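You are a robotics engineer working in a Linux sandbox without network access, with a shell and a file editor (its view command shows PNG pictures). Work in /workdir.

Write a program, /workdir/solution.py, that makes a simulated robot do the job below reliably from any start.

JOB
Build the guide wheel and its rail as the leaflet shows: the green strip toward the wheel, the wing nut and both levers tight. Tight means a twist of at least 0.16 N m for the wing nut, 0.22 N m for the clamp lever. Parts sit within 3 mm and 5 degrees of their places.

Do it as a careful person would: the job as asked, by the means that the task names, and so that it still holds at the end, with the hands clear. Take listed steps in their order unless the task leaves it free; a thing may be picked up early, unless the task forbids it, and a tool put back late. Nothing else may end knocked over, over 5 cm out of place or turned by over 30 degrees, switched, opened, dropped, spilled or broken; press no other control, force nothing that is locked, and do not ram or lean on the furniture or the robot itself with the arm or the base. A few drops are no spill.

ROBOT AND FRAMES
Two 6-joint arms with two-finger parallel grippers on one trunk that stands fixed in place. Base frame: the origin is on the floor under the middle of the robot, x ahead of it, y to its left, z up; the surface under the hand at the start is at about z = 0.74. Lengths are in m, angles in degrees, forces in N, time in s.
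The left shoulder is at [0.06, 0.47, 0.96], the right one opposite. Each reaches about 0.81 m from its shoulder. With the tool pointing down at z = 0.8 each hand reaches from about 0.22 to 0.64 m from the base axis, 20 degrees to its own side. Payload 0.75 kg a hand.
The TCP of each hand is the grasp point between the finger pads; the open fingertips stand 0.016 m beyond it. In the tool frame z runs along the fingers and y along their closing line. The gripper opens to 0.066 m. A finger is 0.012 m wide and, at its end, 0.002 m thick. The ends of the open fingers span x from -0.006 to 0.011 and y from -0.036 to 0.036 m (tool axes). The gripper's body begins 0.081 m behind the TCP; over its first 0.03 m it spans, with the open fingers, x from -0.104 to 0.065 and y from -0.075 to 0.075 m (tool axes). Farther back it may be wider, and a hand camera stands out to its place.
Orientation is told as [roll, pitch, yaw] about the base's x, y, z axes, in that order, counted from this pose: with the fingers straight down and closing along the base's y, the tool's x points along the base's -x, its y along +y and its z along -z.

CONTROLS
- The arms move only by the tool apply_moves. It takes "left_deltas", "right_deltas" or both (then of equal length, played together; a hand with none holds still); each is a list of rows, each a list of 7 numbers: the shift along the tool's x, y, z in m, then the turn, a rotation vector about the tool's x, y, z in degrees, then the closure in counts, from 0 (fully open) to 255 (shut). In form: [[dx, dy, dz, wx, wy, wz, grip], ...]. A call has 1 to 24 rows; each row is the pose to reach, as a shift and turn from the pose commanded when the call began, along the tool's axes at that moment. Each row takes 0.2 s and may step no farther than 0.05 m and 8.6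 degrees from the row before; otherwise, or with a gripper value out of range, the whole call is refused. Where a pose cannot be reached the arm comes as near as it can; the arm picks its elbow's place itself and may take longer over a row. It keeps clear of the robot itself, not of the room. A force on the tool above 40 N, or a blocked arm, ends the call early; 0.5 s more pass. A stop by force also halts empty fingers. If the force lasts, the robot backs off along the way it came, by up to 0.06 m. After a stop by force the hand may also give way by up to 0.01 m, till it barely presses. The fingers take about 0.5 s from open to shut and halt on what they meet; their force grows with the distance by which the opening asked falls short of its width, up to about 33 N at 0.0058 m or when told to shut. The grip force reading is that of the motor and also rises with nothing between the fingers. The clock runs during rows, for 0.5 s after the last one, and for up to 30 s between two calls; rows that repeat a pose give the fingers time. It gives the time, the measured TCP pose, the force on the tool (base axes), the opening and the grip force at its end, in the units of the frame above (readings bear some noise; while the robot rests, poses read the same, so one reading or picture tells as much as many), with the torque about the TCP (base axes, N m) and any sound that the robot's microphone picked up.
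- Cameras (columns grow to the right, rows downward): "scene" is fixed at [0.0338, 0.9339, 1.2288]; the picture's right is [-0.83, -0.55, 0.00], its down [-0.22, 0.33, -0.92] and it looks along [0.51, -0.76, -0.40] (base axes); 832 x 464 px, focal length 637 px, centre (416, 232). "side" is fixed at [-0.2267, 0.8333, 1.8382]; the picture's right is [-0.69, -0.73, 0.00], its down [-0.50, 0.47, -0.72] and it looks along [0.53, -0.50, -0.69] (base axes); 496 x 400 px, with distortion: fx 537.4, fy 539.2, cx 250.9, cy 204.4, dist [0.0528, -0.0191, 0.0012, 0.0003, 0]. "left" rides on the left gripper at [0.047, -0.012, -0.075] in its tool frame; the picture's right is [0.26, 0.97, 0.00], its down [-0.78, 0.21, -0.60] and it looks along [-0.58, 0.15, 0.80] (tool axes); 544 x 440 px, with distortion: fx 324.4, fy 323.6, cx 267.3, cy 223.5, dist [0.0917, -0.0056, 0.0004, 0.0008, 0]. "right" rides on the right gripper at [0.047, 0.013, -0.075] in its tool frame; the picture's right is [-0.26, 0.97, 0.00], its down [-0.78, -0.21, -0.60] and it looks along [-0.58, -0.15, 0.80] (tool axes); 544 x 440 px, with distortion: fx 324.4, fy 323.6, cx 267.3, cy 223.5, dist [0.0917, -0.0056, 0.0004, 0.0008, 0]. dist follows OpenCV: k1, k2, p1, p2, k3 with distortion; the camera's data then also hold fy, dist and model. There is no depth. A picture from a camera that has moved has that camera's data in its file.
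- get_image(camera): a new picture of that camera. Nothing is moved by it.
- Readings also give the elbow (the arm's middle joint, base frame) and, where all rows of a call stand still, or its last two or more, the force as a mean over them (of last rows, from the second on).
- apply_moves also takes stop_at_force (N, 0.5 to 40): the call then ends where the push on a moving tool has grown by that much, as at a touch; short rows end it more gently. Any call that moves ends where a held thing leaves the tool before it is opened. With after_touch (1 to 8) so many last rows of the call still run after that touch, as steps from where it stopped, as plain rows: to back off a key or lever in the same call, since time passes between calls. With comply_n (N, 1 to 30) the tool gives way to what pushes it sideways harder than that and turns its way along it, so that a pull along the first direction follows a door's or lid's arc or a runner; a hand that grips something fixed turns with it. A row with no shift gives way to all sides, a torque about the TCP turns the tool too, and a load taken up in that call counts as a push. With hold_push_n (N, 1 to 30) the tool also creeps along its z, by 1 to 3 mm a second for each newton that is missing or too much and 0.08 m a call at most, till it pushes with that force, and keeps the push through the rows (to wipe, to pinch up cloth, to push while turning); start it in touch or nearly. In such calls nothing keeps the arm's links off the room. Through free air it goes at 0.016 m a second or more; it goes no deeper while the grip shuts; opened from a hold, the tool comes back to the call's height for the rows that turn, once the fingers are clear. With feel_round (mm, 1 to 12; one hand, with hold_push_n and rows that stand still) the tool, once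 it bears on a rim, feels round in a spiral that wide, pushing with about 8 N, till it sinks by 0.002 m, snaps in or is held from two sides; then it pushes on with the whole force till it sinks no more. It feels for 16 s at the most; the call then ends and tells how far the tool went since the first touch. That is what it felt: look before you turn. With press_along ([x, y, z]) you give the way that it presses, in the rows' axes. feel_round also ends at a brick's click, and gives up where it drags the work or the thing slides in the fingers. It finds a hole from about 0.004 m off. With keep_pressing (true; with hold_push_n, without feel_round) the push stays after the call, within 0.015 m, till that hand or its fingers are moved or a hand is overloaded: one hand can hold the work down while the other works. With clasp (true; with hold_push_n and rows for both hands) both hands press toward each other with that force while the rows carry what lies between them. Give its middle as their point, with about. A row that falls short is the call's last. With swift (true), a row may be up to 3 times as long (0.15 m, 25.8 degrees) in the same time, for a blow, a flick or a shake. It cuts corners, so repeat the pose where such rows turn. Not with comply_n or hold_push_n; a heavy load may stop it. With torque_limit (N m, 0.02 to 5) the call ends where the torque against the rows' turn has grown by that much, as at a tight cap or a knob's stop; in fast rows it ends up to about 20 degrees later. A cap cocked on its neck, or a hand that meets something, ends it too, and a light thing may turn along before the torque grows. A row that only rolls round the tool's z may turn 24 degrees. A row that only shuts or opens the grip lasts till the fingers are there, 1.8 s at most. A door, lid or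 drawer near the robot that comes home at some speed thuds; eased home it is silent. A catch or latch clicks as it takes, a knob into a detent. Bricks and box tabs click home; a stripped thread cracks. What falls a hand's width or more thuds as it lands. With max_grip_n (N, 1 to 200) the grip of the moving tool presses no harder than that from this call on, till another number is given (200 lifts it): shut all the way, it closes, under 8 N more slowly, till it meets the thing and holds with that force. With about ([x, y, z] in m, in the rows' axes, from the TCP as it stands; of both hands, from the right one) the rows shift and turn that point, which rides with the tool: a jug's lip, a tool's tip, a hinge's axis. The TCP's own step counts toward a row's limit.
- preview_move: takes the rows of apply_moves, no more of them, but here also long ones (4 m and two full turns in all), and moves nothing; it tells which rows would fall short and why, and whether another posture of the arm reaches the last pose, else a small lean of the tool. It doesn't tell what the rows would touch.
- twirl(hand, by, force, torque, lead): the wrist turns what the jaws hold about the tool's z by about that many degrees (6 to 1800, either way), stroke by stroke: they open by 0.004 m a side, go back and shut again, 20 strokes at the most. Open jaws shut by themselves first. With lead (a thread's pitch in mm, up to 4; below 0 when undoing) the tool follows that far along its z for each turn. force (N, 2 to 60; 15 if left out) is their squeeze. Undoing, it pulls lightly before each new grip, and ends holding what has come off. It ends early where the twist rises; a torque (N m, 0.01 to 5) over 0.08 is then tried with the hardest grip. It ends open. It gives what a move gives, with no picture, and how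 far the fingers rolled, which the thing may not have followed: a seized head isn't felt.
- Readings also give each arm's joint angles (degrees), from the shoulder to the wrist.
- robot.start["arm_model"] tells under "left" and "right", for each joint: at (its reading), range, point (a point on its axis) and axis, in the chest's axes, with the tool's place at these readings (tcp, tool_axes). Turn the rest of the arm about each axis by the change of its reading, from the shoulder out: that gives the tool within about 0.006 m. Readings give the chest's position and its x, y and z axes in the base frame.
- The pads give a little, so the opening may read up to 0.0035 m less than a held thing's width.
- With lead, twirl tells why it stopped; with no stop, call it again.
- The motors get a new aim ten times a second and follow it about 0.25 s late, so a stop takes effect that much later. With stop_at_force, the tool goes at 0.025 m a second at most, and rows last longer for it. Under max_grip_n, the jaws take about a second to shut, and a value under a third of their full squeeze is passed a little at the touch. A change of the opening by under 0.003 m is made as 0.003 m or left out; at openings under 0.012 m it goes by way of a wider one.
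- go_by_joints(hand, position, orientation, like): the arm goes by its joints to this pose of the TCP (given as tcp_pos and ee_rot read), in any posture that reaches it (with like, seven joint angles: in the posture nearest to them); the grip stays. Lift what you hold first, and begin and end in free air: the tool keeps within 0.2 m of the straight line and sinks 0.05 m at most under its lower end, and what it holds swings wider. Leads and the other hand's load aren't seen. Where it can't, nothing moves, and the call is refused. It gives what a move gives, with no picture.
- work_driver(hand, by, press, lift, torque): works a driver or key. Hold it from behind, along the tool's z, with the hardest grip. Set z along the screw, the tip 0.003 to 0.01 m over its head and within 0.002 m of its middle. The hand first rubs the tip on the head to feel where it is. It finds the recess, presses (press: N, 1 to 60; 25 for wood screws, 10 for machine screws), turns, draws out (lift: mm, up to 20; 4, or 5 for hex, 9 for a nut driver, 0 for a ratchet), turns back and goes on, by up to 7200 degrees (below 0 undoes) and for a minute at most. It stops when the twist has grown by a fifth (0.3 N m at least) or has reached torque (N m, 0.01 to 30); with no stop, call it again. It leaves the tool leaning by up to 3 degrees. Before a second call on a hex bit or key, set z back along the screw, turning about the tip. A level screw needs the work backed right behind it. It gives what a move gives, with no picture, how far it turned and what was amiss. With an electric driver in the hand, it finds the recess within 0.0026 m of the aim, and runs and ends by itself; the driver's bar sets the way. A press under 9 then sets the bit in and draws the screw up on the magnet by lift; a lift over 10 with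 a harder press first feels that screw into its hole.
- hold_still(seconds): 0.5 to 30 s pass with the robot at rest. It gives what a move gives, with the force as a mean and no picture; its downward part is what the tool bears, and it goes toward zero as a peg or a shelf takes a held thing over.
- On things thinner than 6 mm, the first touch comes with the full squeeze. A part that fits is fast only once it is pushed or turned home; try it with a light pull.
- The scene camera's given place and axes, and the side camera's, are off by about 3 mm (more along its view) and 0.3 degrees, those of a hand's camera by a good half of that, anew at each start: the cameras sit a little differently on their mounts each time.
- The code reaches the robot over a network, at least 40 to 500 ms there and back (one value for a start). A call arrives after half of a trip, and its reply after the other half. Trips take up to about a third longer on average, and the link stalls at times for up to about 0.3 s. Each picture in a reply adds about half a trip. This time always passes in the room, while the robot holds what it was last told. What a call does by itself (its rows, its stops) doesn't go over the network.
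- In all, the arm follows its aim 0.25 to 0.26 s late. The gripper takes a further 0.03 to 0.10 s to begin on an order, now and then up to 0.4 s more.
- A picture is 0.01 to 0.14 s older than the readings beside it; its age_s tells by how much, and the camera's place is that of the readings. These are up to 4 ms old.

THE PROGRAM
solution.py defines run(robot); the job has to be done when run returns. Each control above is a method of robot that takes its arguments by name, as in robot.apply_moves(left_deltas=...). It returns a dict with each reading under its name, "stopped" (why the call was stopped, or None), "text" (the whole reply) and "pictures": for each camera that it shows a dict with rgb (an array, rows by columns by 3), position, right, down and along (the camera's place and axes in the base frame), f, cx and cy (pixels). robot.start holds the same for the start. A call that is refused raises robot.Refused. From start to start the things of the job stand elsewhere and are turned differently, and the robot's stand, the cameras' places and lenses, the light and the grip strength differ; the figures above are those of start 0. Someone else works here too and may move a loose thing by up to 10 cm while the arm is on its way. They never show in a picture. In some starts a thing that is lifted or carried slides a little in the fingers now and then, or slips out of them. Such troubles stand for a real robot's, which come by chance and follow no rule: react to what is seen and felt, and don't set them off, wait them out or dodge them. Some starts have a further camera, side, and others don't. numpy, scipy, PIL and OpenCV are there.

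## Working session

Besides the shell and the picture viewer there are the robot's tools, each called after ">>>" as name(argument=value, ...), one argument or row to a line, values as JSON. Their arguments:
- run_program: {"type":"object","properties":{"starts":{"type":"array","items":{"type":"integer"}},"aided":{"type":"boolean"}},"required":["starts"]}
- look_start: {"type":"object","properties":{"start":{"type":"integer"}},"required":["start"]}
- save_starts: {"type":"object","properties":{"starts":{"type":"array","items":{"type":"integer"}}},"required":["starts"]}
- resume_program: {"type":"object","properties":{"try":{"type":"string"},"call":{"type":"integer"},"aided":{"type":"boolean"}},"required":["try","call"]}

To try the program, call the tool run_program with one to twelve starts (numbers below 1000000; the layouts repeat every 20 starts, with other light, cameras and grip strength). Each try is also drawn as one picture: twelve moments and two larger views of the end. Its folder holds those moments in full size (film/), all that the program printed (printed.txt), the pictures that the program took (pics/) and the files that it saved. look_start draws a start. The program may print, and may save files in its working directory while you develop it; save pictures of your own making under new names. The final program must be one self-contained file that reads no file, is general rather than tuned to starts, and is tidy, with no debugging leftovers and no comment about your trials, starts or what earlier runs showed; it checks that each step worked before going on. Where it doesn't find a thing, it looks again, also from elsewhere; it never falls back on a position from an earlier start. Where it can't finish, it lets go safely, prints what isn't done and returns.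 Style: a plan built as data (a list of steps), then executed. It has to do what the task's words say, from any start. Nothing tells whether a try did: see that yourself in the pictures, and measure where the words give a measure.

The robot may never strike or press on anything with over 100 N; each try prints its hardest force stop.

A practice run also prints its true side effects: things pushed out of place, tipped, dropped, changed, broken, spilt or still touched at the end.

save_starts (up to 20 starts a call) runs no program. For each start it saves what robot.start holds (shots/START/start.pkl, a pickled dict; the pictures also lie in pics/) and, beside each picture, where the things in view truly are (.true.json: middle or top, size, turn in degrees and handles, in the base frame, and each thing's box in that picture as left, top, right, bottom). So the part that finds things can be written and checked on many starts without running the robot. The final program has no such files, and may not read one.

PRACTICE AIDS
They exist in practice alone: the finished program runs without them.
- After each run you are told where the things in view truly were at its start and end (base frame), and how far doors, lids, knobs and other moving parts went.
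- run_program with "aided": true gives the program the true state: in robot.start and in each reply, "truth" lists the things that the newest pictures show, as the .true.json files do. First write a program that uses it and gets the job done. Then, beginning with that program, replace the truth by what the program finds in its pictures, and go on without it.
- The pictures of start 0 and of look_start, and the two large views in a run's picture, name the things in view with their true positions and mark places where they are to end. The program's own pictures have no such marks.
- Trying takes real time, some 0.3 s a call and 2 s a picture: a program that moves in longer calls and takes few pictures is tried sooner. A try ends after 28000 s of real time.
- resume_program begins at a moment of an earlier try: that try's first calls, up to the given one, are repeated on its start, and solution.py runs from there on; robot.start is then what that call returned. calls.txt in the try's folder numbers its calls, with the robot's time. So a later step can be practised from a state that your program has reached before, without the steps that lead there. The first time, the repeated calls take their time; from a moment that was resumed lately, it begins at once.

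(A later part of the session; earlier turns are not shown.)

```bash
cd /workdir/src; cat f_room.py g_planner.py h_cell.py
```

```text
from e_parts import *  # DEV


# ---------------------------------------------------------------- room for the hand

def block(x0, x1, y0, y1, z0, z1, spacing=14):
    """Points on the faces of a box that is given in mm."""
    axes = [np.linspace(a, b, int((b - a) / spacing) + 2) for a, b in ((x0, x1), (y0, y1), (z0, z1))]
    grid = np.stack(np.meshgrid(*axes), -1).reshape(-1, 3)
    return grid[((grid == grid.min(0)) | (grid == grid.max(0))).any(1)] * MM


def finger_skin():
    """Points on one finger in tool axes, y counted from its inner face."""
    depth = np.r_[0, 3, 6:50:5, 56:96:10]
    x0, x1 = np.maximum(-1 - 0.36 * depth, -28), np.minimum(8.8 + 0.22 * depth, 25)
    thickness = np.minimum(1.8 + 0.46 * depth, 42)
    return np.vstack([np.c_[x0 + (x1 - x0) * across, thickness * out, 15.9 - depth]
                      for across, out in itertools.product(np.linspace(0, 1, 5), repeat=2) if {across, out} & {0, 1}]) * MM


FINGER_SKIN = finger_skin()
BODY = np.vstack([block(-26, 26, -72, 72, -100, -78), block(-28, 28, -38, 38, -230, -100),
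                  block(-112, -28, -24, 24, -140, -92), block(26, 52, -24, 24, -100, -88)])
CAMERA_BOX = block(-10, 10, -10, 10, -20, 0, 10)
BODY_MARGIN = 4 * MM

POSTS = {"axle": np.array([0, 0, 128]) * MM, "left": np.array([105.1, 115.1, 81]) * MM,
         "right": np.array([105.1, -115.1, 81]) * MM}
FIXTURES = [*PLATE, Prism(circle(15, 12), 10, 24), Prism(circle(6, 12), 24, 109), Prism(circle(4.1, 12), 109, 128),
            *[Prism(circle(4.1, 12), 10, 81, at=pose(POSTS[side] * [1, 1, 0])) for side in HANDS]]
LEAFLET = [Prism([[-12, 0], [200, 0], [150, 280], [115, 280]], -240, 240, at=pose(R=rx(np.pi / 2)))]
STAND = [Prism(rectangle(-300, 205, -700, 700), 0, 835)]
BENCH_TOP = np.array([[-0.19, -0.68], [0.42, 0.68]])
Place = namedtuple("Place", "kind post seat")
WHEEL = [Place(kind, "axle", seat * MM)
         for kind, seat in (("bush", 24), ("disc", 38), ("tyre", 41.3), ("hub", 57), ("bearing", 88), ("spacer", 104))]
NUT = Place("nut", "axle", 117 * MM)
SLEEVES = [Place("sleeve", side, 10 * MM) for side in HANDS]
RAIL = Place("rail", "left", 52 * MM)
LEVERS = [Place("lever", side, 68 * MM) for side in HANDS]
PLACES = [*WHEEL, NUT, *SLEEVES, RAIL, *LEVERS]
ACROSS = rz(np.pi / 2)
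KIT = ["tyre", "disc", "rail", "hub", "lever", "lever", "nut", "bush", "sleeve", "sleeve", "bearing", "spacer"]


class Thing:
    """A part, where it was last seen, and the place that it has been fitted in."""

    def __init__(self, kind, T=None):
        self.kind, self.pose, self.place = kind, T, None
        self.shape = SHAPES[kind]
        self.skin = np.vstack([prism.skin(6 * MM) for prism in self.shape])

    @property
    def middle(self):
        return put(self.pose, (self.skin.min(0) + self.skin.max(0)) / 2)


@functools.lru_cache
def hand_skin(side, opening):
    """Points on a hand in tool axes, and the room that each should be given."""
    finger = FINGER_SKIN + [0, opening / 2, 0]
    points = np.vstack([finger, finger * [1, -1, 1], BODY, put(CAMERA_MOUNT[side], CAMERA_BOX)])
    return points, BODY_MARGIN * (np.arange(len(points)) >= 2 * len(finger))


class Solids:
    """Shapes at their poses, to be kept clear of."""

    def __init__(self, placed):
        self.prisms = [(prism, inv(T)) for shape, T in placed for prism in shape]
        hulls = [put(T, prism.hull) for shape, T in placed for prism in shape]
        self.boxes = np.array([[hull.min(0), hull.max(0)] for hull in hulls])[..., None]

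    def gap(self, points, margins=0.0, enough=0.03):
        """The least distance of points, less their margins, as far as it is under enough."""
        margins, columns, least = margins + np.zeros(len(points)), points.T.copy(), enough
        low, high = self.boxes[:, 0] - max(enough, 0) - BODY_MARGIN, self.boxes[:, 1] + max(enough, 0) + BODY_MARGIN
        for i in np.flatnonzero(((low[..., 0] < columns.max(1)) & (high[..., 0] > columns.min(1))).all(1)):
            near = np.flatnonzero(((columns > low[i]) & (columns < high[i])).all(0))
            if len(near):
                prism, into = self.prisms[i]
                least = min(least, (prism.distance(put(into, points[near])) - margins[near]).min())
        return least


class Room:
    """What stands on and round the bench."""

    def __init__(self, plate, leaflet):
        self.plate, self.leaflet = plate, leaflet
        self.things, self.missing = [], [Thing(kind) for kind in KIT]
        self.fresh = False

    def loose(self, kind=None):
        return [thing for thing in self.things if not thing.place and kind in (None, thing.kind)]

    def at(self, place):
        return next((thing for thing in self.things if thing.place == place), None)

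    def lose(self, *things):
        self.things = [thing for thing in self.things if thing not in things]
        self.missing = sorted({*self.missing, *things}, key=lambda thing: KIT.index(thing.kind))

    def gain(self, thing):
        self.missing.remove(thing)
        self.things.append(thing)

    def parts(self, *left_out):
        return [(thing.shape, thing.pose) for thing in self.things if thing not in left_out]

    def contents(self, *left_out):
        return [(FIXTURES, self.plate), (LEAFLET, self.leaflet), (STAND, np.eye(4)), *self.parts(*left_out)]

    def over(self, post, height):
        """The point on a post's axis at a height above the bench."""
        return put(self.plate, [*POSTS[post][:2], height])

    def seated(self, place):
        """The pose of a part in its place."""
        if place == RAIL:
            return self.plate @ pose([POSTS[place.post][0], 0, place.seat], ACROSS)
        return pose(self.over(place.post, place.seat))

    def on_bench(self, points, inset=0.0):
        local = put(inv(self.plate), points)[..., :2]
        return ((local > BENCH_TOP[0] + inset) & (local < BENCH_TOP[1] - inset)).all()

    def clearance(self, skin, tool, solids, enough):
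        """A hand's distance from the solids and the bench."""
        points = put(tool, skin[0])
        return solids.gap(points, skin[1], min((points[:, 2] - skin[1]).min() - self.plate[2, 3], enough))
from f_room import *  # DEV


# ---------------------------------------------------------------- choosing grasps

PAD = np.array([3, 0, 6]) * MM
Grasp = namedtuple("Grasp", "hold width opening loose cost family")
Move = namedtuple("Move", "arm grasp goal")


def pinch(height, azimuth, lean, aside=0):
    """The tool's pose in a part's frame, with the middle of the pads at a height (mm) on its axis or beside it."""
    R = leaning(azimuth * DEG, lean * DEG)
    return pose(UP * height * MM + R @ ([0, aside * MM, 0] - PAD), R)


def grasps(width, heights, leans, best, azimuths=None, aside=(0,), play=(26, 12), frame=np.eye(4), toll=0,
           lenience=15, slack=10, fits=True):
    """Pinches of a part, the first heights and plays being the better; those that fit it alike share a family."""
    return [Grasp(frame @ pinch(height, azimuth, lean, offset), width * MM, min((width + room) * MM, JAW),
                  (width + slack) * MM, toll + 0.6 * i + 1.2 * j + ((lean - best) / lenience) ** 2,
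                  fits and (height, lean, offset, azimuths and azimuth))
            for i, height in enumerate(heights) for j, room in enumerate(play) for lean in leans
            for offset in aside for azimuth in azimuths or range(0, 360, 10)]


LEANS = range(15, 56, 5)
ENDWAYS = (-20, -10, 0, 10, 20, 160, 170, 180, 190, 200)
SIDEWAYS = rx(-np.pi / 2)
GRASPS = {
    "bush": grasps(31.7, [14, 16], LEANS, 30),
    "disc": grasps(32, [38, 45], LEANS, 25),
    "tyre": grasps(18.4, [30, 33], LEANS, 35, aside=(-44.6, 44.6), play=[18], toll=-2, slack=6),
    "hub": grasps(51.8, [38], LEANS, 25, play=[14]),
    "bearing": grasps(31.4, [20], LEANS, 25),
    "spacer": grasps(23.8, [13.5], LEANS, 25),
    "nut": grasps(24, [13.5], LEANS, 20, ENDWAYS)
    + grasps(47.2, [25], range(0, 51, 10), 10, (90, 270), play=[18], toll=1, fits=False)
    + [grasp for x in (-18, 18) for grasp in grasps(6, [23], range(0, 51, 10), 10, ENDWAYS, play=[14],
                                                    frame=pose([x * MM, 0, 0]), toll=2, fits=False)],
    "sleeve": grasps(32.7, [28, 38], LEANS, 25),
    "rail": grasps(35, [14], range(0, 51, 10), 10, (0, 180), frame=pose([0, 4.3 * MM, 0]), fits=False),
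    "lever": grasps(31.6, [10], range(45, 61, 5), 50, [-90, 90], play=[18])
    + [grasp for side in (1, -1) for rise in (0, 4, 7) for skew in (0, -10, 10, -20, 20) for grasp in grasps(
        30 + abs(skew) / 4, [0, -5, 5], side * np.arange(35, 146, 5), 85 * side, [-90 * side], lenience=30,
        frame=pose([0, rise * MM, 16 * MM], ry(skew * DEG)), toll=rise / 4 + abs(skew) / 12, fits=False)]
    + grasps(9, [5, 9], range(0, 56, 5), 10, ENDWAYS, frame=pose([0.032, 0, 0.0385], SIDEWAYS), toll=1.5, fits=False),
}
WEIGHTS = {"disc": 5.0, "tyre": 2.0, "hub": 1.0, "sleeve": 1.0, "rail": 3.3}
THREADED = ("nut", "lever")
SWING = 30 * DEG
HOVER, LIFT = 22 * MM, 30 * MM
DETOUR = 2.5
SPOT_ROWS = np.r_[-48:-24:6, -24:24:4, 24:49:6] / 100


def backed(T, distance):
    return T @ pose([0, 0, -distance])


def approach(tool):
    """The poses by which the open hand comes to a grasp; it looks from the first."""
    return [backed(raised(tool, 14 * MM), 60 * MM), raised(tool, 14 * MM), tool]


def strain(q, load):
    """How awkward postures are: stretched out, with a straight wrist, twisted far or near a joint's end."""
    beyond = np.maximum(q - JOINT_HIGH, JOINT_LOW - q).max(-1) / DEG
    _, _, elbow, twist, bend, roll = np.moveaxis(q / DEG, -1, 0)
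    cost = ((np.minimum(elbow + 55 - 4.5 * load, 0) / 11) ** 2 + (np.minimum(bend - 28, 0) / 14) ** 2
            + 0.6 * (twist / 90) ** 2 + 0.3 * (roll / 120) ** 2 + (np.maximum(beyond + 8, 0) / 4) ** 2)
    return np.where(beyond < 0, cost, np.inf)


def follow(arm, poses, load=0, stride=50 * DEG):
    """The strain of passing through poses, for one run of poses or many side by side."""
    q = postures(arm.shoulder, np.array(poses)) - arm.errors[:6]
    smooth = (np.abs(np.diff(q, axis=0)) < stride).all((0, -1))
    return np.where(smooth, strain(q, load).max(0), np.inf)


def cheapest(options, extra, bound=np.inf):
    """The least total cost and its option, of (cost, option) pairs whose extra cost is worked out on demand."""
    best = (bound, None)
    for cost, option in sorted(options, key=lambda pair: pair[0]):
        if cost >= best[0]:
            break
        total = cost + extra(option)
        if total < best[0]:
            best = total, option
    return best


class Planner:
    """Finds an arm, a grasp and, where need be, a stop on the bench that get a part to its place."""

    def __init__(self, room, arms, thing, gone=(), ahead=()):
        self.room, self.thing, self.load = room, thing, WEIGHTS.get(thing.kind, 0)
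        self.others = room.contents(thing, *gone) + list(ahead)
        self.solids = Solids(self.others)
        self.arms, self.grasps = list(arms.values()), GRASPS[thing.kind]
        self.holds = np.array([grasp.hold for grasp in self.grasps])
        self.tolls = np.array([grasp.cost for grasp in self.grasps])
        self.far_ends = {}

    def crowding(self, arm, poses, opening, solids):
        """The cost of passing close to things with the hand; what lies under it may be closer."""
        skin, least = hand_skin(arm.side, opening), np.inf
        for tool in poses:
            least = min(least, self.room.clearance(skin, raised(tool, 3 * MM), solids, 6 * MM))
            if least < 1.5 * MM:
                return np.inf
        return (max(6 * MM - least, 0) / (2 * MM)) ** 2

    def with_strain(self, T, costs):
        """Costs by arm and grasp, with the strain of grasping the part at pose T added."""
        axes = T[2, :3] @ self.holds[:, :3, :3]
        costs = np.where((axes[:, 2] < -0.45) & (np.abs(axes[:, 1]) < 0.25), costs + 10 * axes[:, 1] ** 2, np.inf)
        for row, arm in zip(costs, self.arms):
            hopeful = np.isfinite(row)
            row[hopeful] += follow(arm, approach(T @ self.holds[hopeful]), self.load)
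        return costs

    def with_crowding(self, T, costs, bound=np.inf, wanted=1):
        """Costs by arm and grasp, with crowding at pose T added, for as many of the cheapest as are wanted."""
        totals, solids = np.full(costs.shape, np.inf), Solids([(self.thing.shape, T), *self.others])
        for i in zip(*np.unravel_index(np.argsort(costs, axis=None), costs.shape)):
            if costs[i] >= bound or (totals <= costs[i] + 0.2).sum() >= wanted:
                break
            grasp = self.grasps[i[1]]
            poses = approach(T @ grasp.hold)[::-1]
            totals[i] = costs[i] + self.crowding(self.arms[i[0]], poses, grasp.opening, solids)
        return totals

    def choice(self, costs, goal=None):
        """The least of the costs, and the move that goes with it."""
        i, j = np.unravel_index(costs.argmin(), costs.shape)
        return costs[i, j], Move(self.arms[i], self.grasps[j], goal) if costs[i, j] < np.inf else None

    def fitting(self, arm, place, grasp):
        """Cost and seated pose of the best way down a post."""
        goals = np.array([self.room.seated(place) @ pose(R=rz(a * DEG)) for a in range(0, 360, 10)])
        tools, tip = goals @ grasp.hold, POSTS[place.post][2] - place.seat
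        swing = [raised(goals @ pose(R=rz(-turn)) @ grasp.hold, tip - 5 * MM) for turn in np.linspace(0, SWING, 4)]
        down = swing if place.kind in THREADED else [tools]
        poses = np.array([raised(tools, tip + HOVER), *down, *approach(down[-1])[1::-1]])
        cost, i = cheapest(zip(follow(arm, poses, self.load), range(len(goals))),
                           lambda i: self.crowding(arm, poses[1:, i], grasp.loose, self.solids))
        return cost, None if i is None else goals[i]

    def onward(self, T, place):
        """Costs of going from pose T straight to a place, by arm and grasp, but for the crowding at T."""
        if place not in self.far_ends:
            families = {grasp.family: grasp for grasp in self.grasps if grasp.family}
            ends = [{family: self.fitting(arm, place, grasp)[0] for family, grasp in families.items()}
                    for arm in self.arms]
            self.far_ends[place] = np.array([[end.get(grasp.family, np.inf) for grasp in self.grasps] for end in ends])
        return self.with_strain(T, self.tolls + self.far_ends[place])

    def takings(self, wanted=1):
        """Costs of the easiest ways to take the part as it lies."""
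        T = self.thing.pose
        return self.with_crowding(T, self.with_strain(T, np.tile(self.tolls, (len(self.arms), 1))), wanted=wanted)

    def spots(self):
        """Poses on the bench where the part, lying as it does, has room all round."""
        thing = self.thing
        turns = range(0, 360, 30) if thing.kind in THREADED or tilt_of(thing.pose) > 0.5 else range(0, 360, 60)
        resting = moved(thing.pose, [*-thing.middle[:2], self.room.plate[2, 3] - put(thing.pose, thing.skin)[:, 2].min()])
        for x, y, turn in itertools.product((-0.135, -0.11, -0.04, 0.05), SPOT_ROWS, turns):
            T = pose([*put(self.room.plate, [x, y, 0])[:2], 0], rz(turn * DEG)) @ resting
            points = put(T, thing.skin[::3])
            if (self.room.on_bench(points, -0.026 if thing.kind == "disc" else 0.02)
                    and self.solids.gap(np.vstack([points, points + UP * LIFT]), enough=0.02) >= 0.02):
                yield T

    def staging(self, goals, onward=None, bound=np.inf):
        """The best move that lays the part at one of the goals, counting the costs of going on from there."""
        takings, best, options = self.takings(np.inf), (bound, None), []
        for T in goals:
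            later = onward(T) if onward else np.zeros(1)
            if later.min() < bound:
                there = self.with_strain(T, takings)
                options.append((there.min() + later.min(), len(options), T, there, later))
        for tried, (rough, _, T, there, later) in enumerate(sorted(options)):
            if rough >= best[0] - 0.1 * tried:
                break
            later = self.with_crowding(T, later, best[0] - there.min()).min() if onward else 0
            if later < best[0]:
                cost, move = self.choice(self.with_crowding(T, there, best[0] - later), T)
                best = min(best, (cost + later, move), key=lambda pair: pair[0])
        return best if best[1] else (np.inf, None)

    def next_move(self, place):
        """A move straight to the place, or else one that leaves the part better placed on the bench."""
        best = self.choice(self.with_crowding(self.thing.pose, self.onward(self.thing.pose, place)))
        if best[0] > DETOUR + 1:
            cost, move = self.staging(self.spots(), lambda T: self.onward(T, place), best[0] - DETOUR)
            best = (cost + DETOUR, move) if move else best
        return best
from g_planner import *  # DEV


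# ---------------------------------------------------------------- moving about the bench

PARK = np.array([0.3, 0.45, 1.0])
PASSING = 20 * MM
SWEEP = np.array([0.7, 0.7, 0.5, 0.2, 0.25, 0.1])
SHOULDER = np.eye(6)[1]
SHRUGS = sorted(itertools.product(np.array([0, 7, 15, 28]) * DEG, repeat=2), key=sum)
RISES = sorted(itertools.product(np.array([0, 25, 50, 90, 140]) * MM, repeat=2), key=sum)


def bearing(arm, point):
    return np.arctan2(*(point - arm.shoulder)[1::-1])


def low_ways(start, goal):
    """Closely spaced poses on ways from start to goal, turning either way round; the lowest ways come first."""
    for first, last in RISES:
        a, b = raised(start, first), raised(goal, last)
        twist = twist_to(a, b)
        for turn in [twist[:3], twist[:3] - 2 * np.pi * unit(twist[:3])][:1 + (abs(twist[2]) > np.pi / 2)]:
            way = swept(a, np.r_[turn, twist[3:]], steps_for(np.r_[turn, twist[3:]], 3 * MM, DEG))
            share = np.arange(1, len(way) + 1) / len(way)
            way[:, 2, 3] -= max(twist[5], 0) * (share - share ** 2)
            yield np.array([*between(start, a, 3 * MM), *way, *between(b, goal, 3 * MM)])


class Cell:
    """The robot at its bench: it moves the arms clear of things, and looks."""

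    def __init__(self, robot):
        self.rig = Rig(robot)
        self.arms = self.rig.arms
        scene = Shot(robot.start["pictures"]["scene"])
        plate = plate_guess(scene)[1]
        self.room = Room(plate, leaflet_guess(scene, plate)[1])
        self.calibration = Calibration(self.arms, plate)
        self.in_work = self.bound_for = None

    def nearest_arm(self, point):
        return min(self.arms.values(), key=lambda arm: np.linalg.norm(point - arm.shoulder))

    def look(self, arm):
        self.rig.call("hold_still", seconds=0.5)
        shot = Shot(self.rig.call("get_image", camera=arm.side)["pictures"][arm.side], arm.camera_at(arm.q)[0])
        shot.hide_fingers(arm.tool, arm.opening)
        return shot

    def leeway(self, arm, tools):
        """By how much the hand and its load clear things, beyond what is asked, on a way through tool poses."""
        points, margins = hand_skin(arm.side, arm.opening)
        if arm.thing:
            carried_points = put(arm.held, arm.thing.skin)
            points, margins = np.vstack([points, carried_points]), np.r_[margins, 0 * carried_points[:, 0]]
        solids = Solids(self.room.contents(arm.thing))
        gaps = np.array([self.room.clearance((points, margins), T, solids, PASSING) for T in tools])
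        gone = np.r_[0, np.cumsum(np.linalg.norm(np.diff(np.array(tools)[:, :3, 3], axis=0), axis=1))]
        asked = np.minimum(PASSING, np.minimum(gaps[0] + 0.2 * gone, gaps[-1] + 0.2 * (gone[-1] - gone)))
        return (gaps - asked).min() + 2 * MM

    def travel(self, arm, goal):
        """Goes to a tool pose by the joints, with the shoulder raised on the way as far as it takes."""
        def shortfall(way):
            return max(-self.leeway(arm, [arm.tool_at(q) for a, b in itertools.pairwise(way) for q in
                                          np.linspace(a, b, int(np.linalg.norm(SWEEP * (b - a)) / 0.02) + 2)]), 0)

        end = arm.joints_for(goal)
        ways = [(0, [arm.aim, arm.aim - first * SHOULDER, end - last * SHOULDER, end]) for first, last in SHRUGS]
        if (way := cheapest(ways, shortfall, 0.8 * PASSING)[1]) is None:
            raise Trouble(f"the {arm.side} arm has no free way")
        for a, b in itertools.pairwise(way):
            for q in np.linspace(a, b, int(np.ceil(np.abs(b - a).max() / (75 * DEG))) + 1)[1:]:
                arm.go(q)

    def carry(self, arm, goal):
        """Takes a held part to a tool pose slowly, level and low; by the joints only if there is no such way."""
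        start = arm.tool_at(arm.aim)
        bearable = max(follow(arm, [T], arm.load) for T in (start, goal)) + 3
        for way in low_ways(start, goal):
            if follow(arm, way, arm.load, 6 * DEG) < bearable and self.leeway(arm, [*way[::5], goal]) >= 0:
                return arm.glide(way)
        self.travel(arm, goal)

    def park(self, arm):
        place = pose(PARK * [1, arm.sign, 1], TOOL_DOWN)
        if np.abs(twist_to(arm.tool, place)[3:]).max() > 0.05:
            self.travel(arm, place)

    def call_up(self, arm, goal):
        """Sends one arm to a tool pose, with the other one out of its way."""
        for other in self.arms.values():
            if other is not arm:
                self.park(other)
        self.travel(arm, goal)
```

```bash
cd /workdir/src; cat i_survey.py j_handling.py
```

```text
from h_cell import *  # DEV


# ---------------------------------------------------------------- finding the parts

SIGHT_LINE = unit([-0.36, 0, 0.93])
HIGH = BENCH + 0.195
# Views of the plate: distance, and the hand's lean, turn and roll.
PLATE_VIEWS = [(0.38, 10, 0, 0), (0.34, 25, 55, 0), (0.34, 25, -55, 0), (0.33, 30, 0, 70), (0.33, 30, 0, -70),
               (0.34, 40, 0, 0), (0.3, 35, 30, -30), (0.3, 35, -30, 30)]
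PATCHES = [(-0.2, 0.06), (-0.2, 0.22), (-0.2, 0.38), (-0.2, 0.52), (-0.06, 0.46), (-0.06, 0.3), (-0.06, 0.13),
           (0.12, 0.08), (0.12, 0.23), (0.12, 0.38), (0.12, 0.53)]
CELL = 3 * MM

# Bounds on red over green, blue over green and green, each taken relative to the bench.
COLOURS = {"orange": [(2.05, 0, 0), (9, 0.75, 9)], "red": [(2.05, 0.8, 0), (99, 1.5, 9)],
           "bronze": [(1.15, 0, 0), (2.05, 0.68, 9)], "blue": [(0, 1.17, 0), (1.6, 9, 9)],
           "green": [(0, 0, 0), (0.93, 0.9, 9)], "pale": [(1.2, 0.82, 0.95), (1.7, 1.14, 9)],
           "grey": [(1.14, 0.82, 0), (1.7, 1.14, 9)], "black": [(1.14, 0.82, 0), (1.7, 1.14, 0.85)]}
# How the parts look from above: the colours of their prisms, the height (mm) to look at, and how they may lie.
Look = namedtuple("Look", "colours height turns rests", defaults=([0], [np.eye(4)]))
WHOLE = slice(None)
LOOKS = {"tyre": Look({"orange": WHOLE}, 32), "disc": Look({"pale": WHOLE}, 4),
         "rail": Look({"pale": slice(1), "green": slice(1, 2)}, 16, range(0, 360, 3)), "hub": Look({"pale": WHOLE}, 26),
         "lever": Look({"blue": WHOLE}, 18, range(0, 360, 10), [LYING]), "nut": Look({"red": WHOLE}, 16, range(0, 180, 15)),
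         "bush": Look({"bronze": WHOLE}, 14), "sleeve": Look({"pale": WHOLE}, 42), "bearing": Look({"grey": WHOLE}, 16),
         "spacer": Look({"black": WHOLE}, 11)}


def chart(shots, grid, colours, known):
    """How far pictures agree on one of the colours at level points, where known solids do not account for it."""
    total, weights = np.zeros(grid.shape[:2], np.float32), np.full(grid.shape[:2], 1e-3, np.float32)
    for shot in shots:
        taken = shot.hidden.copy()
        for shape, T in known:
            for prism in shape:
                cv2.fillConvexPoly(taken, cv2.convexHull(shot.project(put(T, prism.hull)).round().astype(np.int32)), 1)
        taken = cv2.dilate(taken, np.ones((5, 5), np.uint8))
        pixels = shot.project(grid).astype(np.float32)
        colour, seen = shot.colours(pixels)
        bench = colour[seen][::16][bench_coloured(colour[seen][::16])]
        if len(bench) > 20:
            red, green, blue = cv2.split(colour / np.median(bench, 0) + 1e-3)
            traits = cv2.merge([red / green, blue / green, green])
            shown = np.any([cv2.inRange(traits, *np.array(COLOURS[name], float)) for name in colours], 0)
            free = cv2.remap(taken, pixels, None, cv2.INTER_NEAREST, borderValue=1) == 0
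            weight = unit(shot.camera[:3, 3] - grid[free])[:, 2] ** 6
            total[free] += weight * shown[free]
            weights[free] += weight
    return total / weights


def stencil(shape, T):
    """Weights that compare the inside of a shape's outline, seen from above, with a band round it."""
    size = int(max(np.abs(put(T, prism.hull)[:, :2]).max() for prism in shape) / CELL) + 5
    points = np.mgrid[-size:size + 1, -size:size + 1, -1:0].reshape(3, -1).T * CELL
    inside = np.any([prism.hides(put(inv(T), points), put(inv(T), 10 * UP)) for prism in shape], 0)
    inside = inside.reshape(2 * size + 1, -1).astype(np.float32)
    band = cv2.dilate(inside, cv2.getStructuringElement(cv2.MORPH_ELLIPSE, (7, 7))) - inside
    return inside / inside.sum() - band / band.sum()


class Surveyor(Cell):
    """Calibrates the arms on the plate, and keeps track of the parts on the bench."""

    def face(self, arm, target, distance, lean, turn=0, roll=0, lowest=HIGH):
        """Turns the camera to a point, with the hand leaning more than asked where reach or room call for that."""
        skin, solids, options = hand_skin(arm.side, JAW), Solids(self.room.contents()), []
        for more in range(0, 61, 5):
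            R = leaning(bearing(arm, target) + turn * DEG, (lean + more) * DEG) @ rz(roll * DEG)
            T = pose(target - R @ (arm.mount[:3, 3] * [1, 0, 1] + distance * SIGHT_LINE), R)
            T = raised(T, max(lowest - T[2, 3], 0))
            options.append((follow(arm, [T]) + more / 3, T))
        T = cheapest(options, lambda T: 0 if self.room.clearance(skin, T, solids, PASSING) >= PASSING else np.inf)[1]
        if T is not None:
            self.call_up(arm, T)
        return T is not None

    def views(self, arm, targets, *view):
        return [self.look(arm) for target in targets if self.face(arm, target, *view)]

    def calibrate(self):
        for arm in self.arms.values():
            self.calibration.check_fingers(arm, self.rig.robot.start["pictures"][arm.side])
        for arm, view in itertools.product(self.arms.values(), PLATE_VIEWS):
            for shot in self.views(arm, [put(self.room.plate, [0.05, 0, 0])], *view):
                self.calibration.check_plate(arm, shot)
                self.room.plate = self.calibration.plate
        for arm in self.arms.values():
            if sum(by is arm and q is not None for by, q, _, _ in self.calibration.sightings) < 5:
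                raise Trouble(f"the {arm.side} hand has not seen enough of the base plate")

    def fit(self, shot, thing, guess, doubt, search, start=None):
        others = [(FIXTURES, self.room.plate), *self.room.parts(thing)]
        return Fit(shot, thing.shape, guess, doubt, search, others, start)

    def grid(self, height, around=None, radius=np.inf):
        """Level points over the bench, or over a piece of it."""
        middle = np.zeros(2) if around is None else put(inv(self.room.plate), around)[:2]
        xs, ys = (np.arange(max(low, at - radius), min(high, at + radius), CELL) for low, high, at in zip(*BENCH_TOP, middle))
        return put(self.room.plate, np.dstack([*np.meshgrid(xs, ys, indexing="ij"), np.full((len(xs), len(ys)), height)]))

    def likely_poses(self, shots, thing):
        """Merits and rough poses of the patches on the bench that are most like a part."""
        look = LOOKS[thing.kind]
        grid, merits = self.grid(look.height * MM), 0
        turned = [pose(R=rz(turn * DEG)) @ rest for turn in look.turns for rest in look.rests]
        for colour, prisms in look.colours.items():
            evidence = chart(shots, grid, [colour], self.room.contents(thing)[0 if colour in ("pale", "grey") else 1:])
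            merits += np.array([cv2.filter2D(evidence, -1, stencil(thing.shape[prisms], T), borderType=cv2.BORDER_CONSTANT)
                                for T in turned]) / len(look.colours)
        for _ in range(3):
            k, i, j = np.unravel_index(merits.argmax(), merits.shape)
            yield merits[k, i, j], pose(grid[i, j] - UP * look.height * MM, self.room.plate[:3, :3]) @ turned[k]
            merits[:, np.linalg.norm(grid - grid[i, j], axis=-1) < 0.03] = 0

    def confirm(self, shots, thing, guess):
        """How well a part's edges match the pictures that show it best, and its pose there."""
        def worth(shot):
            ray = shot.camera[:3, 3] - guess[:3, 3]
            return shot.colours(shot.project(put(guess, thing.skin))[None])[1].mean() ** 3 * ray[2] / (ray @ ray)

        doubt = spread(6 if thing.kind == "lever" else [0.3, 0.3, 6], [3, 3, 1])
        fits = [self.fit(shot, thing, guess, doubt, 4) for shot in sorted(shots, key=worth)[-2:]]
        best = max(fits, key=lambda fit: fit.support)
        return sum(fit.support for fit in fits) / max(sum(fit.count for fit in fits), 12), best.pose

    def find(self, shots):
        """Looks for the missing parts in pictures, and tells whether none is missing any more."""
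        for thing in [thing for thing in self.room.missing if shots]:
            options = [(merit, *self.confirm(shots, thing, guess)) for merit, guess in self.likely_poses(shots, thing)]
            merit, score, T = max(options, key=lambda option: option[0] * option[1])
            self.note_find(thing, merit, score, T)  # DEV
            if merit * score > 0.24:
                thing.pose = T
                self.room.gain(thing)
        return not self.room.missing

    def survey(self):
        """Finds all loose parts anew, looking a second time from elsewhere if need be."""
        self.room.lose(*self.room.loose())
        shots = []
        for offset, roll in (((0, 0), 0), ((0.06, 0.07), 30)):
            for arm in self.arms.values():
                targets = put(self.room.plate, np.c_[np.add(PATCHES, offset), np.zeros(len(PATCHES))] * [1, arm.sign, 1])
                shots += self.views(arm, targets, 0.4, -10, 0, roll)
            if self.find(shots):
                break
        self.room.fresh = True

    def relocate(self, thing):
        """Looks for a part round where it was, and else all over the bench."""
        around = thing.middle * [1, 1, 0] + UP * BENCH
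        self.room.lose(thing)
        targets = around + np.array([[-0.08, 0.05, 0], [-0.08, -0.05, 0], [0.04, 0, 0]])
        if not self.find(self.views(self.nearest_arm(around), targets, 0.36, -10)):
            self.survey()

    def glance(self, arm, point):
        """Makes sure that nothing lies round a point on the bench but what is known."""
        if not self.room.fresh:
            shots = self.views(arm, [point * [1, 1, 0] + UP * BENCH], 0.36, -10)
            strange = chart(shots, self.grid(15 * MM, point, 0.13), COLOURS, self.room.contents())
            self.note_glance(shots, strange)  # DEV
            if cv2.blur(strange, (5, 5)).max() > 0.7:
                self.survey()
                raise Trouble("something has been moved")
from i_survey import *  # DEV


# ---------------------------------------------------------------- taking, laying and threading parts

STRIDE = 12 * MM
PRESS = 8 * MM
HOME = 2.5 * MM
MIDDLE = np.zeros(3)
# The strip in front of the plate, which both hands reach.
FRONT = [Prism(rectangle(-200, -70, -260, 260), 0, 1)]
TRIES = np.array([[0, 0, 0], [0, 0, 0], [1, 1, 0], [-1, -1, 0], [1, -1, 0], [-1, 1, 0], [0, 0, 0]]) * 1.3 * MM
SLIDES = [pose(PAD + UP * out * MM, ry(swing * DEG)) @ pose(-PAD) for out in (0, 5) for swing in (0, -9, 9, -18, 18)]


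class Handler(Surveyor):
    """Takes parts up, lays them down and threads them on posts."""

    def check_lying(self, arm, thing):
        """Makes sure of a loose part's pose from close by."""
        doubt = spread(4 if thing.kind == "lever" else [0.3, 0.3, 5], [4, 4, 1.5])
        fit = self.fit(self.look(arm), thing, thing.pose, doubt, 10)
        if fit.score < 0.3:
            raise Trouble(f"the {thing.kind} is not where it was")
        thing.pose = fit.pose

    def check_hold(self, arm):
        """Makes sure of how a part sits in the fingers, in which it may have slid."""
        shot, thing = self.look(arm), arm.thing
        if not arm.holding:
            raise Trouble(f"the {thing.kind} has slipped out")
        axes = carried(put(arm.tool @ arm.held, MIDDLE) - put(arm.tool, PAD)) @ np.kron(np.eye(2), arm.tool[:3, :3])
        doubt = axes @ spread([1.5, 3, 1.5], [2, 0.7, 2]) @ axes.T
        fits = [self.fit(shot, thing, arm.tool @ slide @ arm.held, doubt, 6) for slide in SLIDES]
        fit = max(fits, key=lambda fit: fit.support * (1.12 if fit is fits[0] else 1))
        self.note_fit("hold", shot, arm.thing, arm.tool @ arm.held, fit, fits)  # DEV
        if fit.score < 0.28:
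            raise Trouble(f"the {thing.kind} is not seen well in the fingers")
        arm.held = inv(arm.tool) @ fit.pose
        slide = arm.held @ arm.grasp.hold
        if np.linalg.norm(rotvec(slide[:3, :3])) > 16 * DEG or np.linalg.norm(put(slide, PAD) - PAD) > 9 * MM:
            raise Trouble(f"the {thing.kind} has slid too far in the fingers")

    def check_post(self, arm, thing, place, heights):
        """Looks for a part on its post near some heights over its seat, and returns how far it is from being seated."""
        shot = self.look(arm)
        turns = np.arange(0, {"nut": 180, "lever": 360}.get(thing.kind, 1), 30) * DEG
        guesses = [pose(self.room.over(place.post, place.seat + height), rz(yaw_of(thing.pose) + turn))
                   for height in heights for turn in turns]
        doubt = spread([3, 3, 20], [3, 3, 3]) if thing.kind == "tyre" else spread([0.3, 0.3, 20], [1, 1, 3])
        fits = [self.fit(shot, thing, guess, doubt, 8) for guess in guesses]
        fit = max(fits, key=lambda fit: fit.support)
        self.note_fit("post", shot, thing, guesses[0], fit, fits)  # DEV
        if fit.score < 0.3:
            raise Trouble(f"the {thing.kind} is not seen on its post")
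        off = fit.pose[:3, 3] - self.room.over(place.post, place.seat)
        if thing.kind == "tyre":
            thing.pose = fit.pose
            return max(abs(off[2]) + 0.035 * tilt_of(fit.pose), 0.8 * np.hypot(*off[:2]))
        thing.pose = pose(self.room.over(place.post, place.seat + off[2]), rz(yaw_of(fit.pose)))
        return abs(off[2])

    def come_to(self, arm, thing, grasp):
        """Sets the open fingers round a part."""
        self.check_lying(arm, thing)
        arm.grasp = grasp
        arm.jaws(grasp.opening)
        arm.creep(approach(thing.pose @ grasp.hold)[1], PAD, 15 * MM)
        self.check_lying(arm, thing)
        tool = thing.pose @ grasp.hold
        arm.creep(raised(tool, 7 * MM), PAD)
        if not arm.settle(tool, PAD, 2.7 * MM):
            raise Trouble(f"the fingers do not get round the {thing.kind}")

    def shut(self, arm, thing):
        arm.jaws(0)
        if not -4.5 * MM < arm.opening - arm.grasp.width < 3.5 * MM:
            raise Trouble(f"the fingers do not hold the {thing.kind} as they should")
        arm.thing, arm.held = thing, inv(arm.tool) @ thing.pose
        arm.held[1, 3] -= put(arm.held @ arm.grasp.hold, PAD)[1]

    def lift(self, arm):
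        """Lifts a held part straight up till it is clear of the bench and of any post that it is on."""
        T = arm.tool @ arm.held
        to_tips = put(self.room.plate, list(POSTS.values())) - T[:3, 3]
        rise = max([self.room.plate[2, 3] + LIFT - put(T, arm.thing.skin)[:, 2].min(),
                    *(z + HOVER for x, y, z in to_tips if np.hypot(x, y) < 0.01)])
        if rise > 3 * MM:
            arm.slide(raised(arm.tool, rise), 8 * MM)

    def take(self, thing, move):
        arm, grasp = move.arm, move.grasp
        for T in [thing.pose] if move.goal is None else [move.goal, thing.pose]:
            self.glance(arm, put(T @ inv(thing.pose), thing.middle))
        self.in_work, self.bound_for, self.room.fresh = thing, None, False
        self.call_up(arm, approach(thing.pose @ grasp.hold)[0])
        self.come_to(arm, thing, grasp)
        self.shut(arm, thing)
        arm.load = WEIGHTS.get(thing.kind, 0)
        self.lift(arm)
        self.check_hold(arm)

    def release(self, arm):
        """Eases off, lets go and backs away."""
        arm.load, tool = 0, arm.tool
        arm.relax()
        if arm.thing:
            arm.thing.pose = tool @ arm.held
        arm.jaws(arm.grasp.loose)
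        arm.thing = arm.grasp = None
        arm.play(through([tool, *approach(tool)[1::-1]], 10 * MM))
        arm.jaws(JAW)

    def lay(self, arm, goal):
        thing, self.bound_for = arm.thing, None
        self.carry(arm, raised(goal, LIFT) @ arm.grasp.hold)
        with contextlib.suppress(Trouble):
            self.check_hold(arm)
        tool = goal @ inv(arm.held)
        if follow(arm, approach(tool)) == np.inf:
            tool = goal @ arm.grasp.hold
        lowest = min(put(tool @ arm.held, thing.skin)[:, 2].min(), put(tool, FINGER_SKIN)[:, 2].min() - 2 * MM)
        tool = raised(tool, self.room.plate[2, 3] - lowest)
        arm.creep(raised(tool, 8 * MM), PAD, 8 * MM)
        arm.slide(raised(tool, -1 * MM), 3 * MM)
        self.release(arm)
        thing.pose = moved(goal, (thing.middle - put(goal @ inv(thing.pose), thing.middle)) * [1, 1, 0])
        self.check_lying(arm, thing)

    def shift(self, thing, move):
        self.take(thing, move)
        self.lay(move.arm, move.goal)

    def in_front(self, T, thing):
        return Solids([(FRONT, self.room.plate)]).gap(put(T, thing.skin)) < 0.01

    def lay_aside(self, thing, onward=None):
        """Moves a part to a side of the bench, if it can be so that it goes on easily from there."""
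        planner = Planner(self.room, self.arms, thing)
        spots = [T for T in planner.spots()
                 if not self.in_front(T, thing) and np.linalg.norm(T[:3, 3] - thing.pose[:3, 3]) > 0.1]
        move = onward and planner.staging(spots, onward)[1] or planner.staging(spots)[1]
        if not move:
            raise Trouble(f"the {thing.kind} cannot be laid aside")
        self.shift(thing, move)

    def clear_way(self, *places):
        """Lays aside the loose parts that those in the places would shut in, or that are in the rail's way."""
        for thing in self.room.loose():
            own = [place for place in PLACES if place.kind == thing.kind and not self.room.at(place)]
            ahead = [(SHAPES[place.kind], self.room.seated(place))
                     for place in places if PLACES.index(place) < PLACES.index(own[0])]
            points = put(thing.pose, thing.skin)
            if not ahead or Solids(ahead).gap(points, enough=0.35) >= 0.35:
                continue
            now, later = (Planner(self.room, self.arms, thing, self.room.loose(), solids) for solids in ((), ahead))
            covered = min(Solids(ahead).gap(points + UP * rise) for rise in (0, LIFT / 2, LIFT)) < 8 * MM
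            in_way = RAIL in places and thing.kind == "lever" and self.in_front(thing.pose, thing)
            if covered or in_way or later.takings().min() > now.takings().min() + 3:
                place = min(own, key=lambda place: np.linalg.norm(self.room.seated(place)[:3, 3] - thing.middle))
                self.lay_aside(thing, lambda T: later.onward(T, place))

    def make_room(self, things, plan):
        """Lays aside a neighbour without which there would be a plan for one of the things."""
        for thing, other in itertools.product(things, self.room.loose()):
            near = self.in_front(other.pose, other) or np.linalg.norm(other.middle - thing.middle) < 0.25
            if other is not thing and near and plan(Planner(self.room, self.arms, thing, [other])):
                return self.lay_aside(other)
        raise Trouble(f"there is no way to move the {things[0].kind}")

    def fetch(self, place):
        """Takes a part up so that it can go on its post, laying it down on the way where need be."""
        for _ in range(4):
            if not (things := self.room.loose(place.kind)):
                raise Trouble(f"no {place.kind} is found")
            plans = [(*Planner(self.room, self.arms, thing).next_move(place), thing) for thing in things]
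            cost, move, thing = min(plans, key=lambda plan: plan[0])
            self.note_plan(place, cost, move)  # DEV
            if move is None:
                self.make_room(things, lambda planner: planner.next_move(place)[1])
            elif move.goal is None:
                self.take(thing, move)
                return move.arm
            else:
                self.shift(thing, move)
        raise Trouble(f"the {place.kind} cannot be taken so that it fits")

    def heights(self, holes, seated):
        """How far a held part is over its seated pose. holes tells for each hand the point that it answers for."""
        return {arm: (put(arm.tool @ arm.held, hole) - put(seated, hole))[2] for arm, hole in holes.items()}

    def bring(self, holes, goal, count=2):
        self.rig.play({arm: arm.line(goal @ inv(arm.held), count=count) for arm in holes})

    def check_holds(self, holes):
        for arm in holes:
            self.check_hold(arm)

    def sink(self, holes, seated, height, enough):
        """Lowers a held part toward a height, and feels round for the hole wherever it stays higher than enough."""
        self.bring(holes, raised(seated, height), 3)
        for arm in holes:
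            if self.heights(holes, seated)[arm] > enough:
                arm.feel_round()
        return max(self.heights(holes, seated).values()) <= enough

    def enter(self, holes, seated, tip):
        """Gets a part that is held over its posts onto their tips."""
        for aside in TRIES:
            self.check_holds(holes)
            for above in (14 * MM, 8 * MM, 3 * MM):
                goal = moved(seated, aside + UP * (tip + above))
                self.bring(holes, goal)
                for arm, hole in holes.items():
                    arm.allow_for(goal @ inv(arm.held), put(arm.held, hole))
            if self.sink(holes, moved(seated, aside), tip - PRESS, tip - 2.2 * MM):
                return
            self.bring(holes, raised(seated, tip + HOVER), 8)
        raise Trouble("a part does not go onto its post")

    def lower(self, holes, seated):
        """Takes a part down its posts to its seat."""
        setbacks = 0
        while (height := max(self.heights(holes, seated).values())) > HOME:
            if not self.sink(holes, seated, max(height - STRIDE, -5 * MM), max(height - 6 * MM, HOME)):
                setbacks += 1
                if setbacks > 4:
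                    raise Trouble("a part does not go down its post")
                self.bring(holes, raised(seated, max(self.heights(holes, seated).values()) + 4 * MM))
                self.check_holds(holes)

    def offer(self, arm, place):
        """Carries a part over its post; returns its seated pose and the height of the post's tip over that."""
        seated = Planner(self.room, self.arms, arm.thing).fitting(arm, place, arm.grasp)[1]
        if seated is None:
            raise Trouble(f"the {place.kind} cannot be brought to its post")
        tip, self.bound_for = POSTS[place.post][2] - place.seat, place
        self.carry(arm, raised(seated, tip + HOVER) @ arm.grasp.hold)
        return seated, tip

    def thread(self, place):
        """Puts a part on its post and sees that it sits on its seat."""
        if self.room.at(place):
            return
        arm = self.fetch(place)
        thing = arm.thing
        seated, tip = self.offer(arm, place)
        self.enter({arm: MIDDLE}, seated, tip)
        self.lower({arm: MIDDLE}, seated)
        self.release(arm)
        if self.check_post(arm, thing, place, [0]) > HOME:
            raise Trouble(f"the {thing.kind} does not sit on its seat")
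        thing.place = place
```

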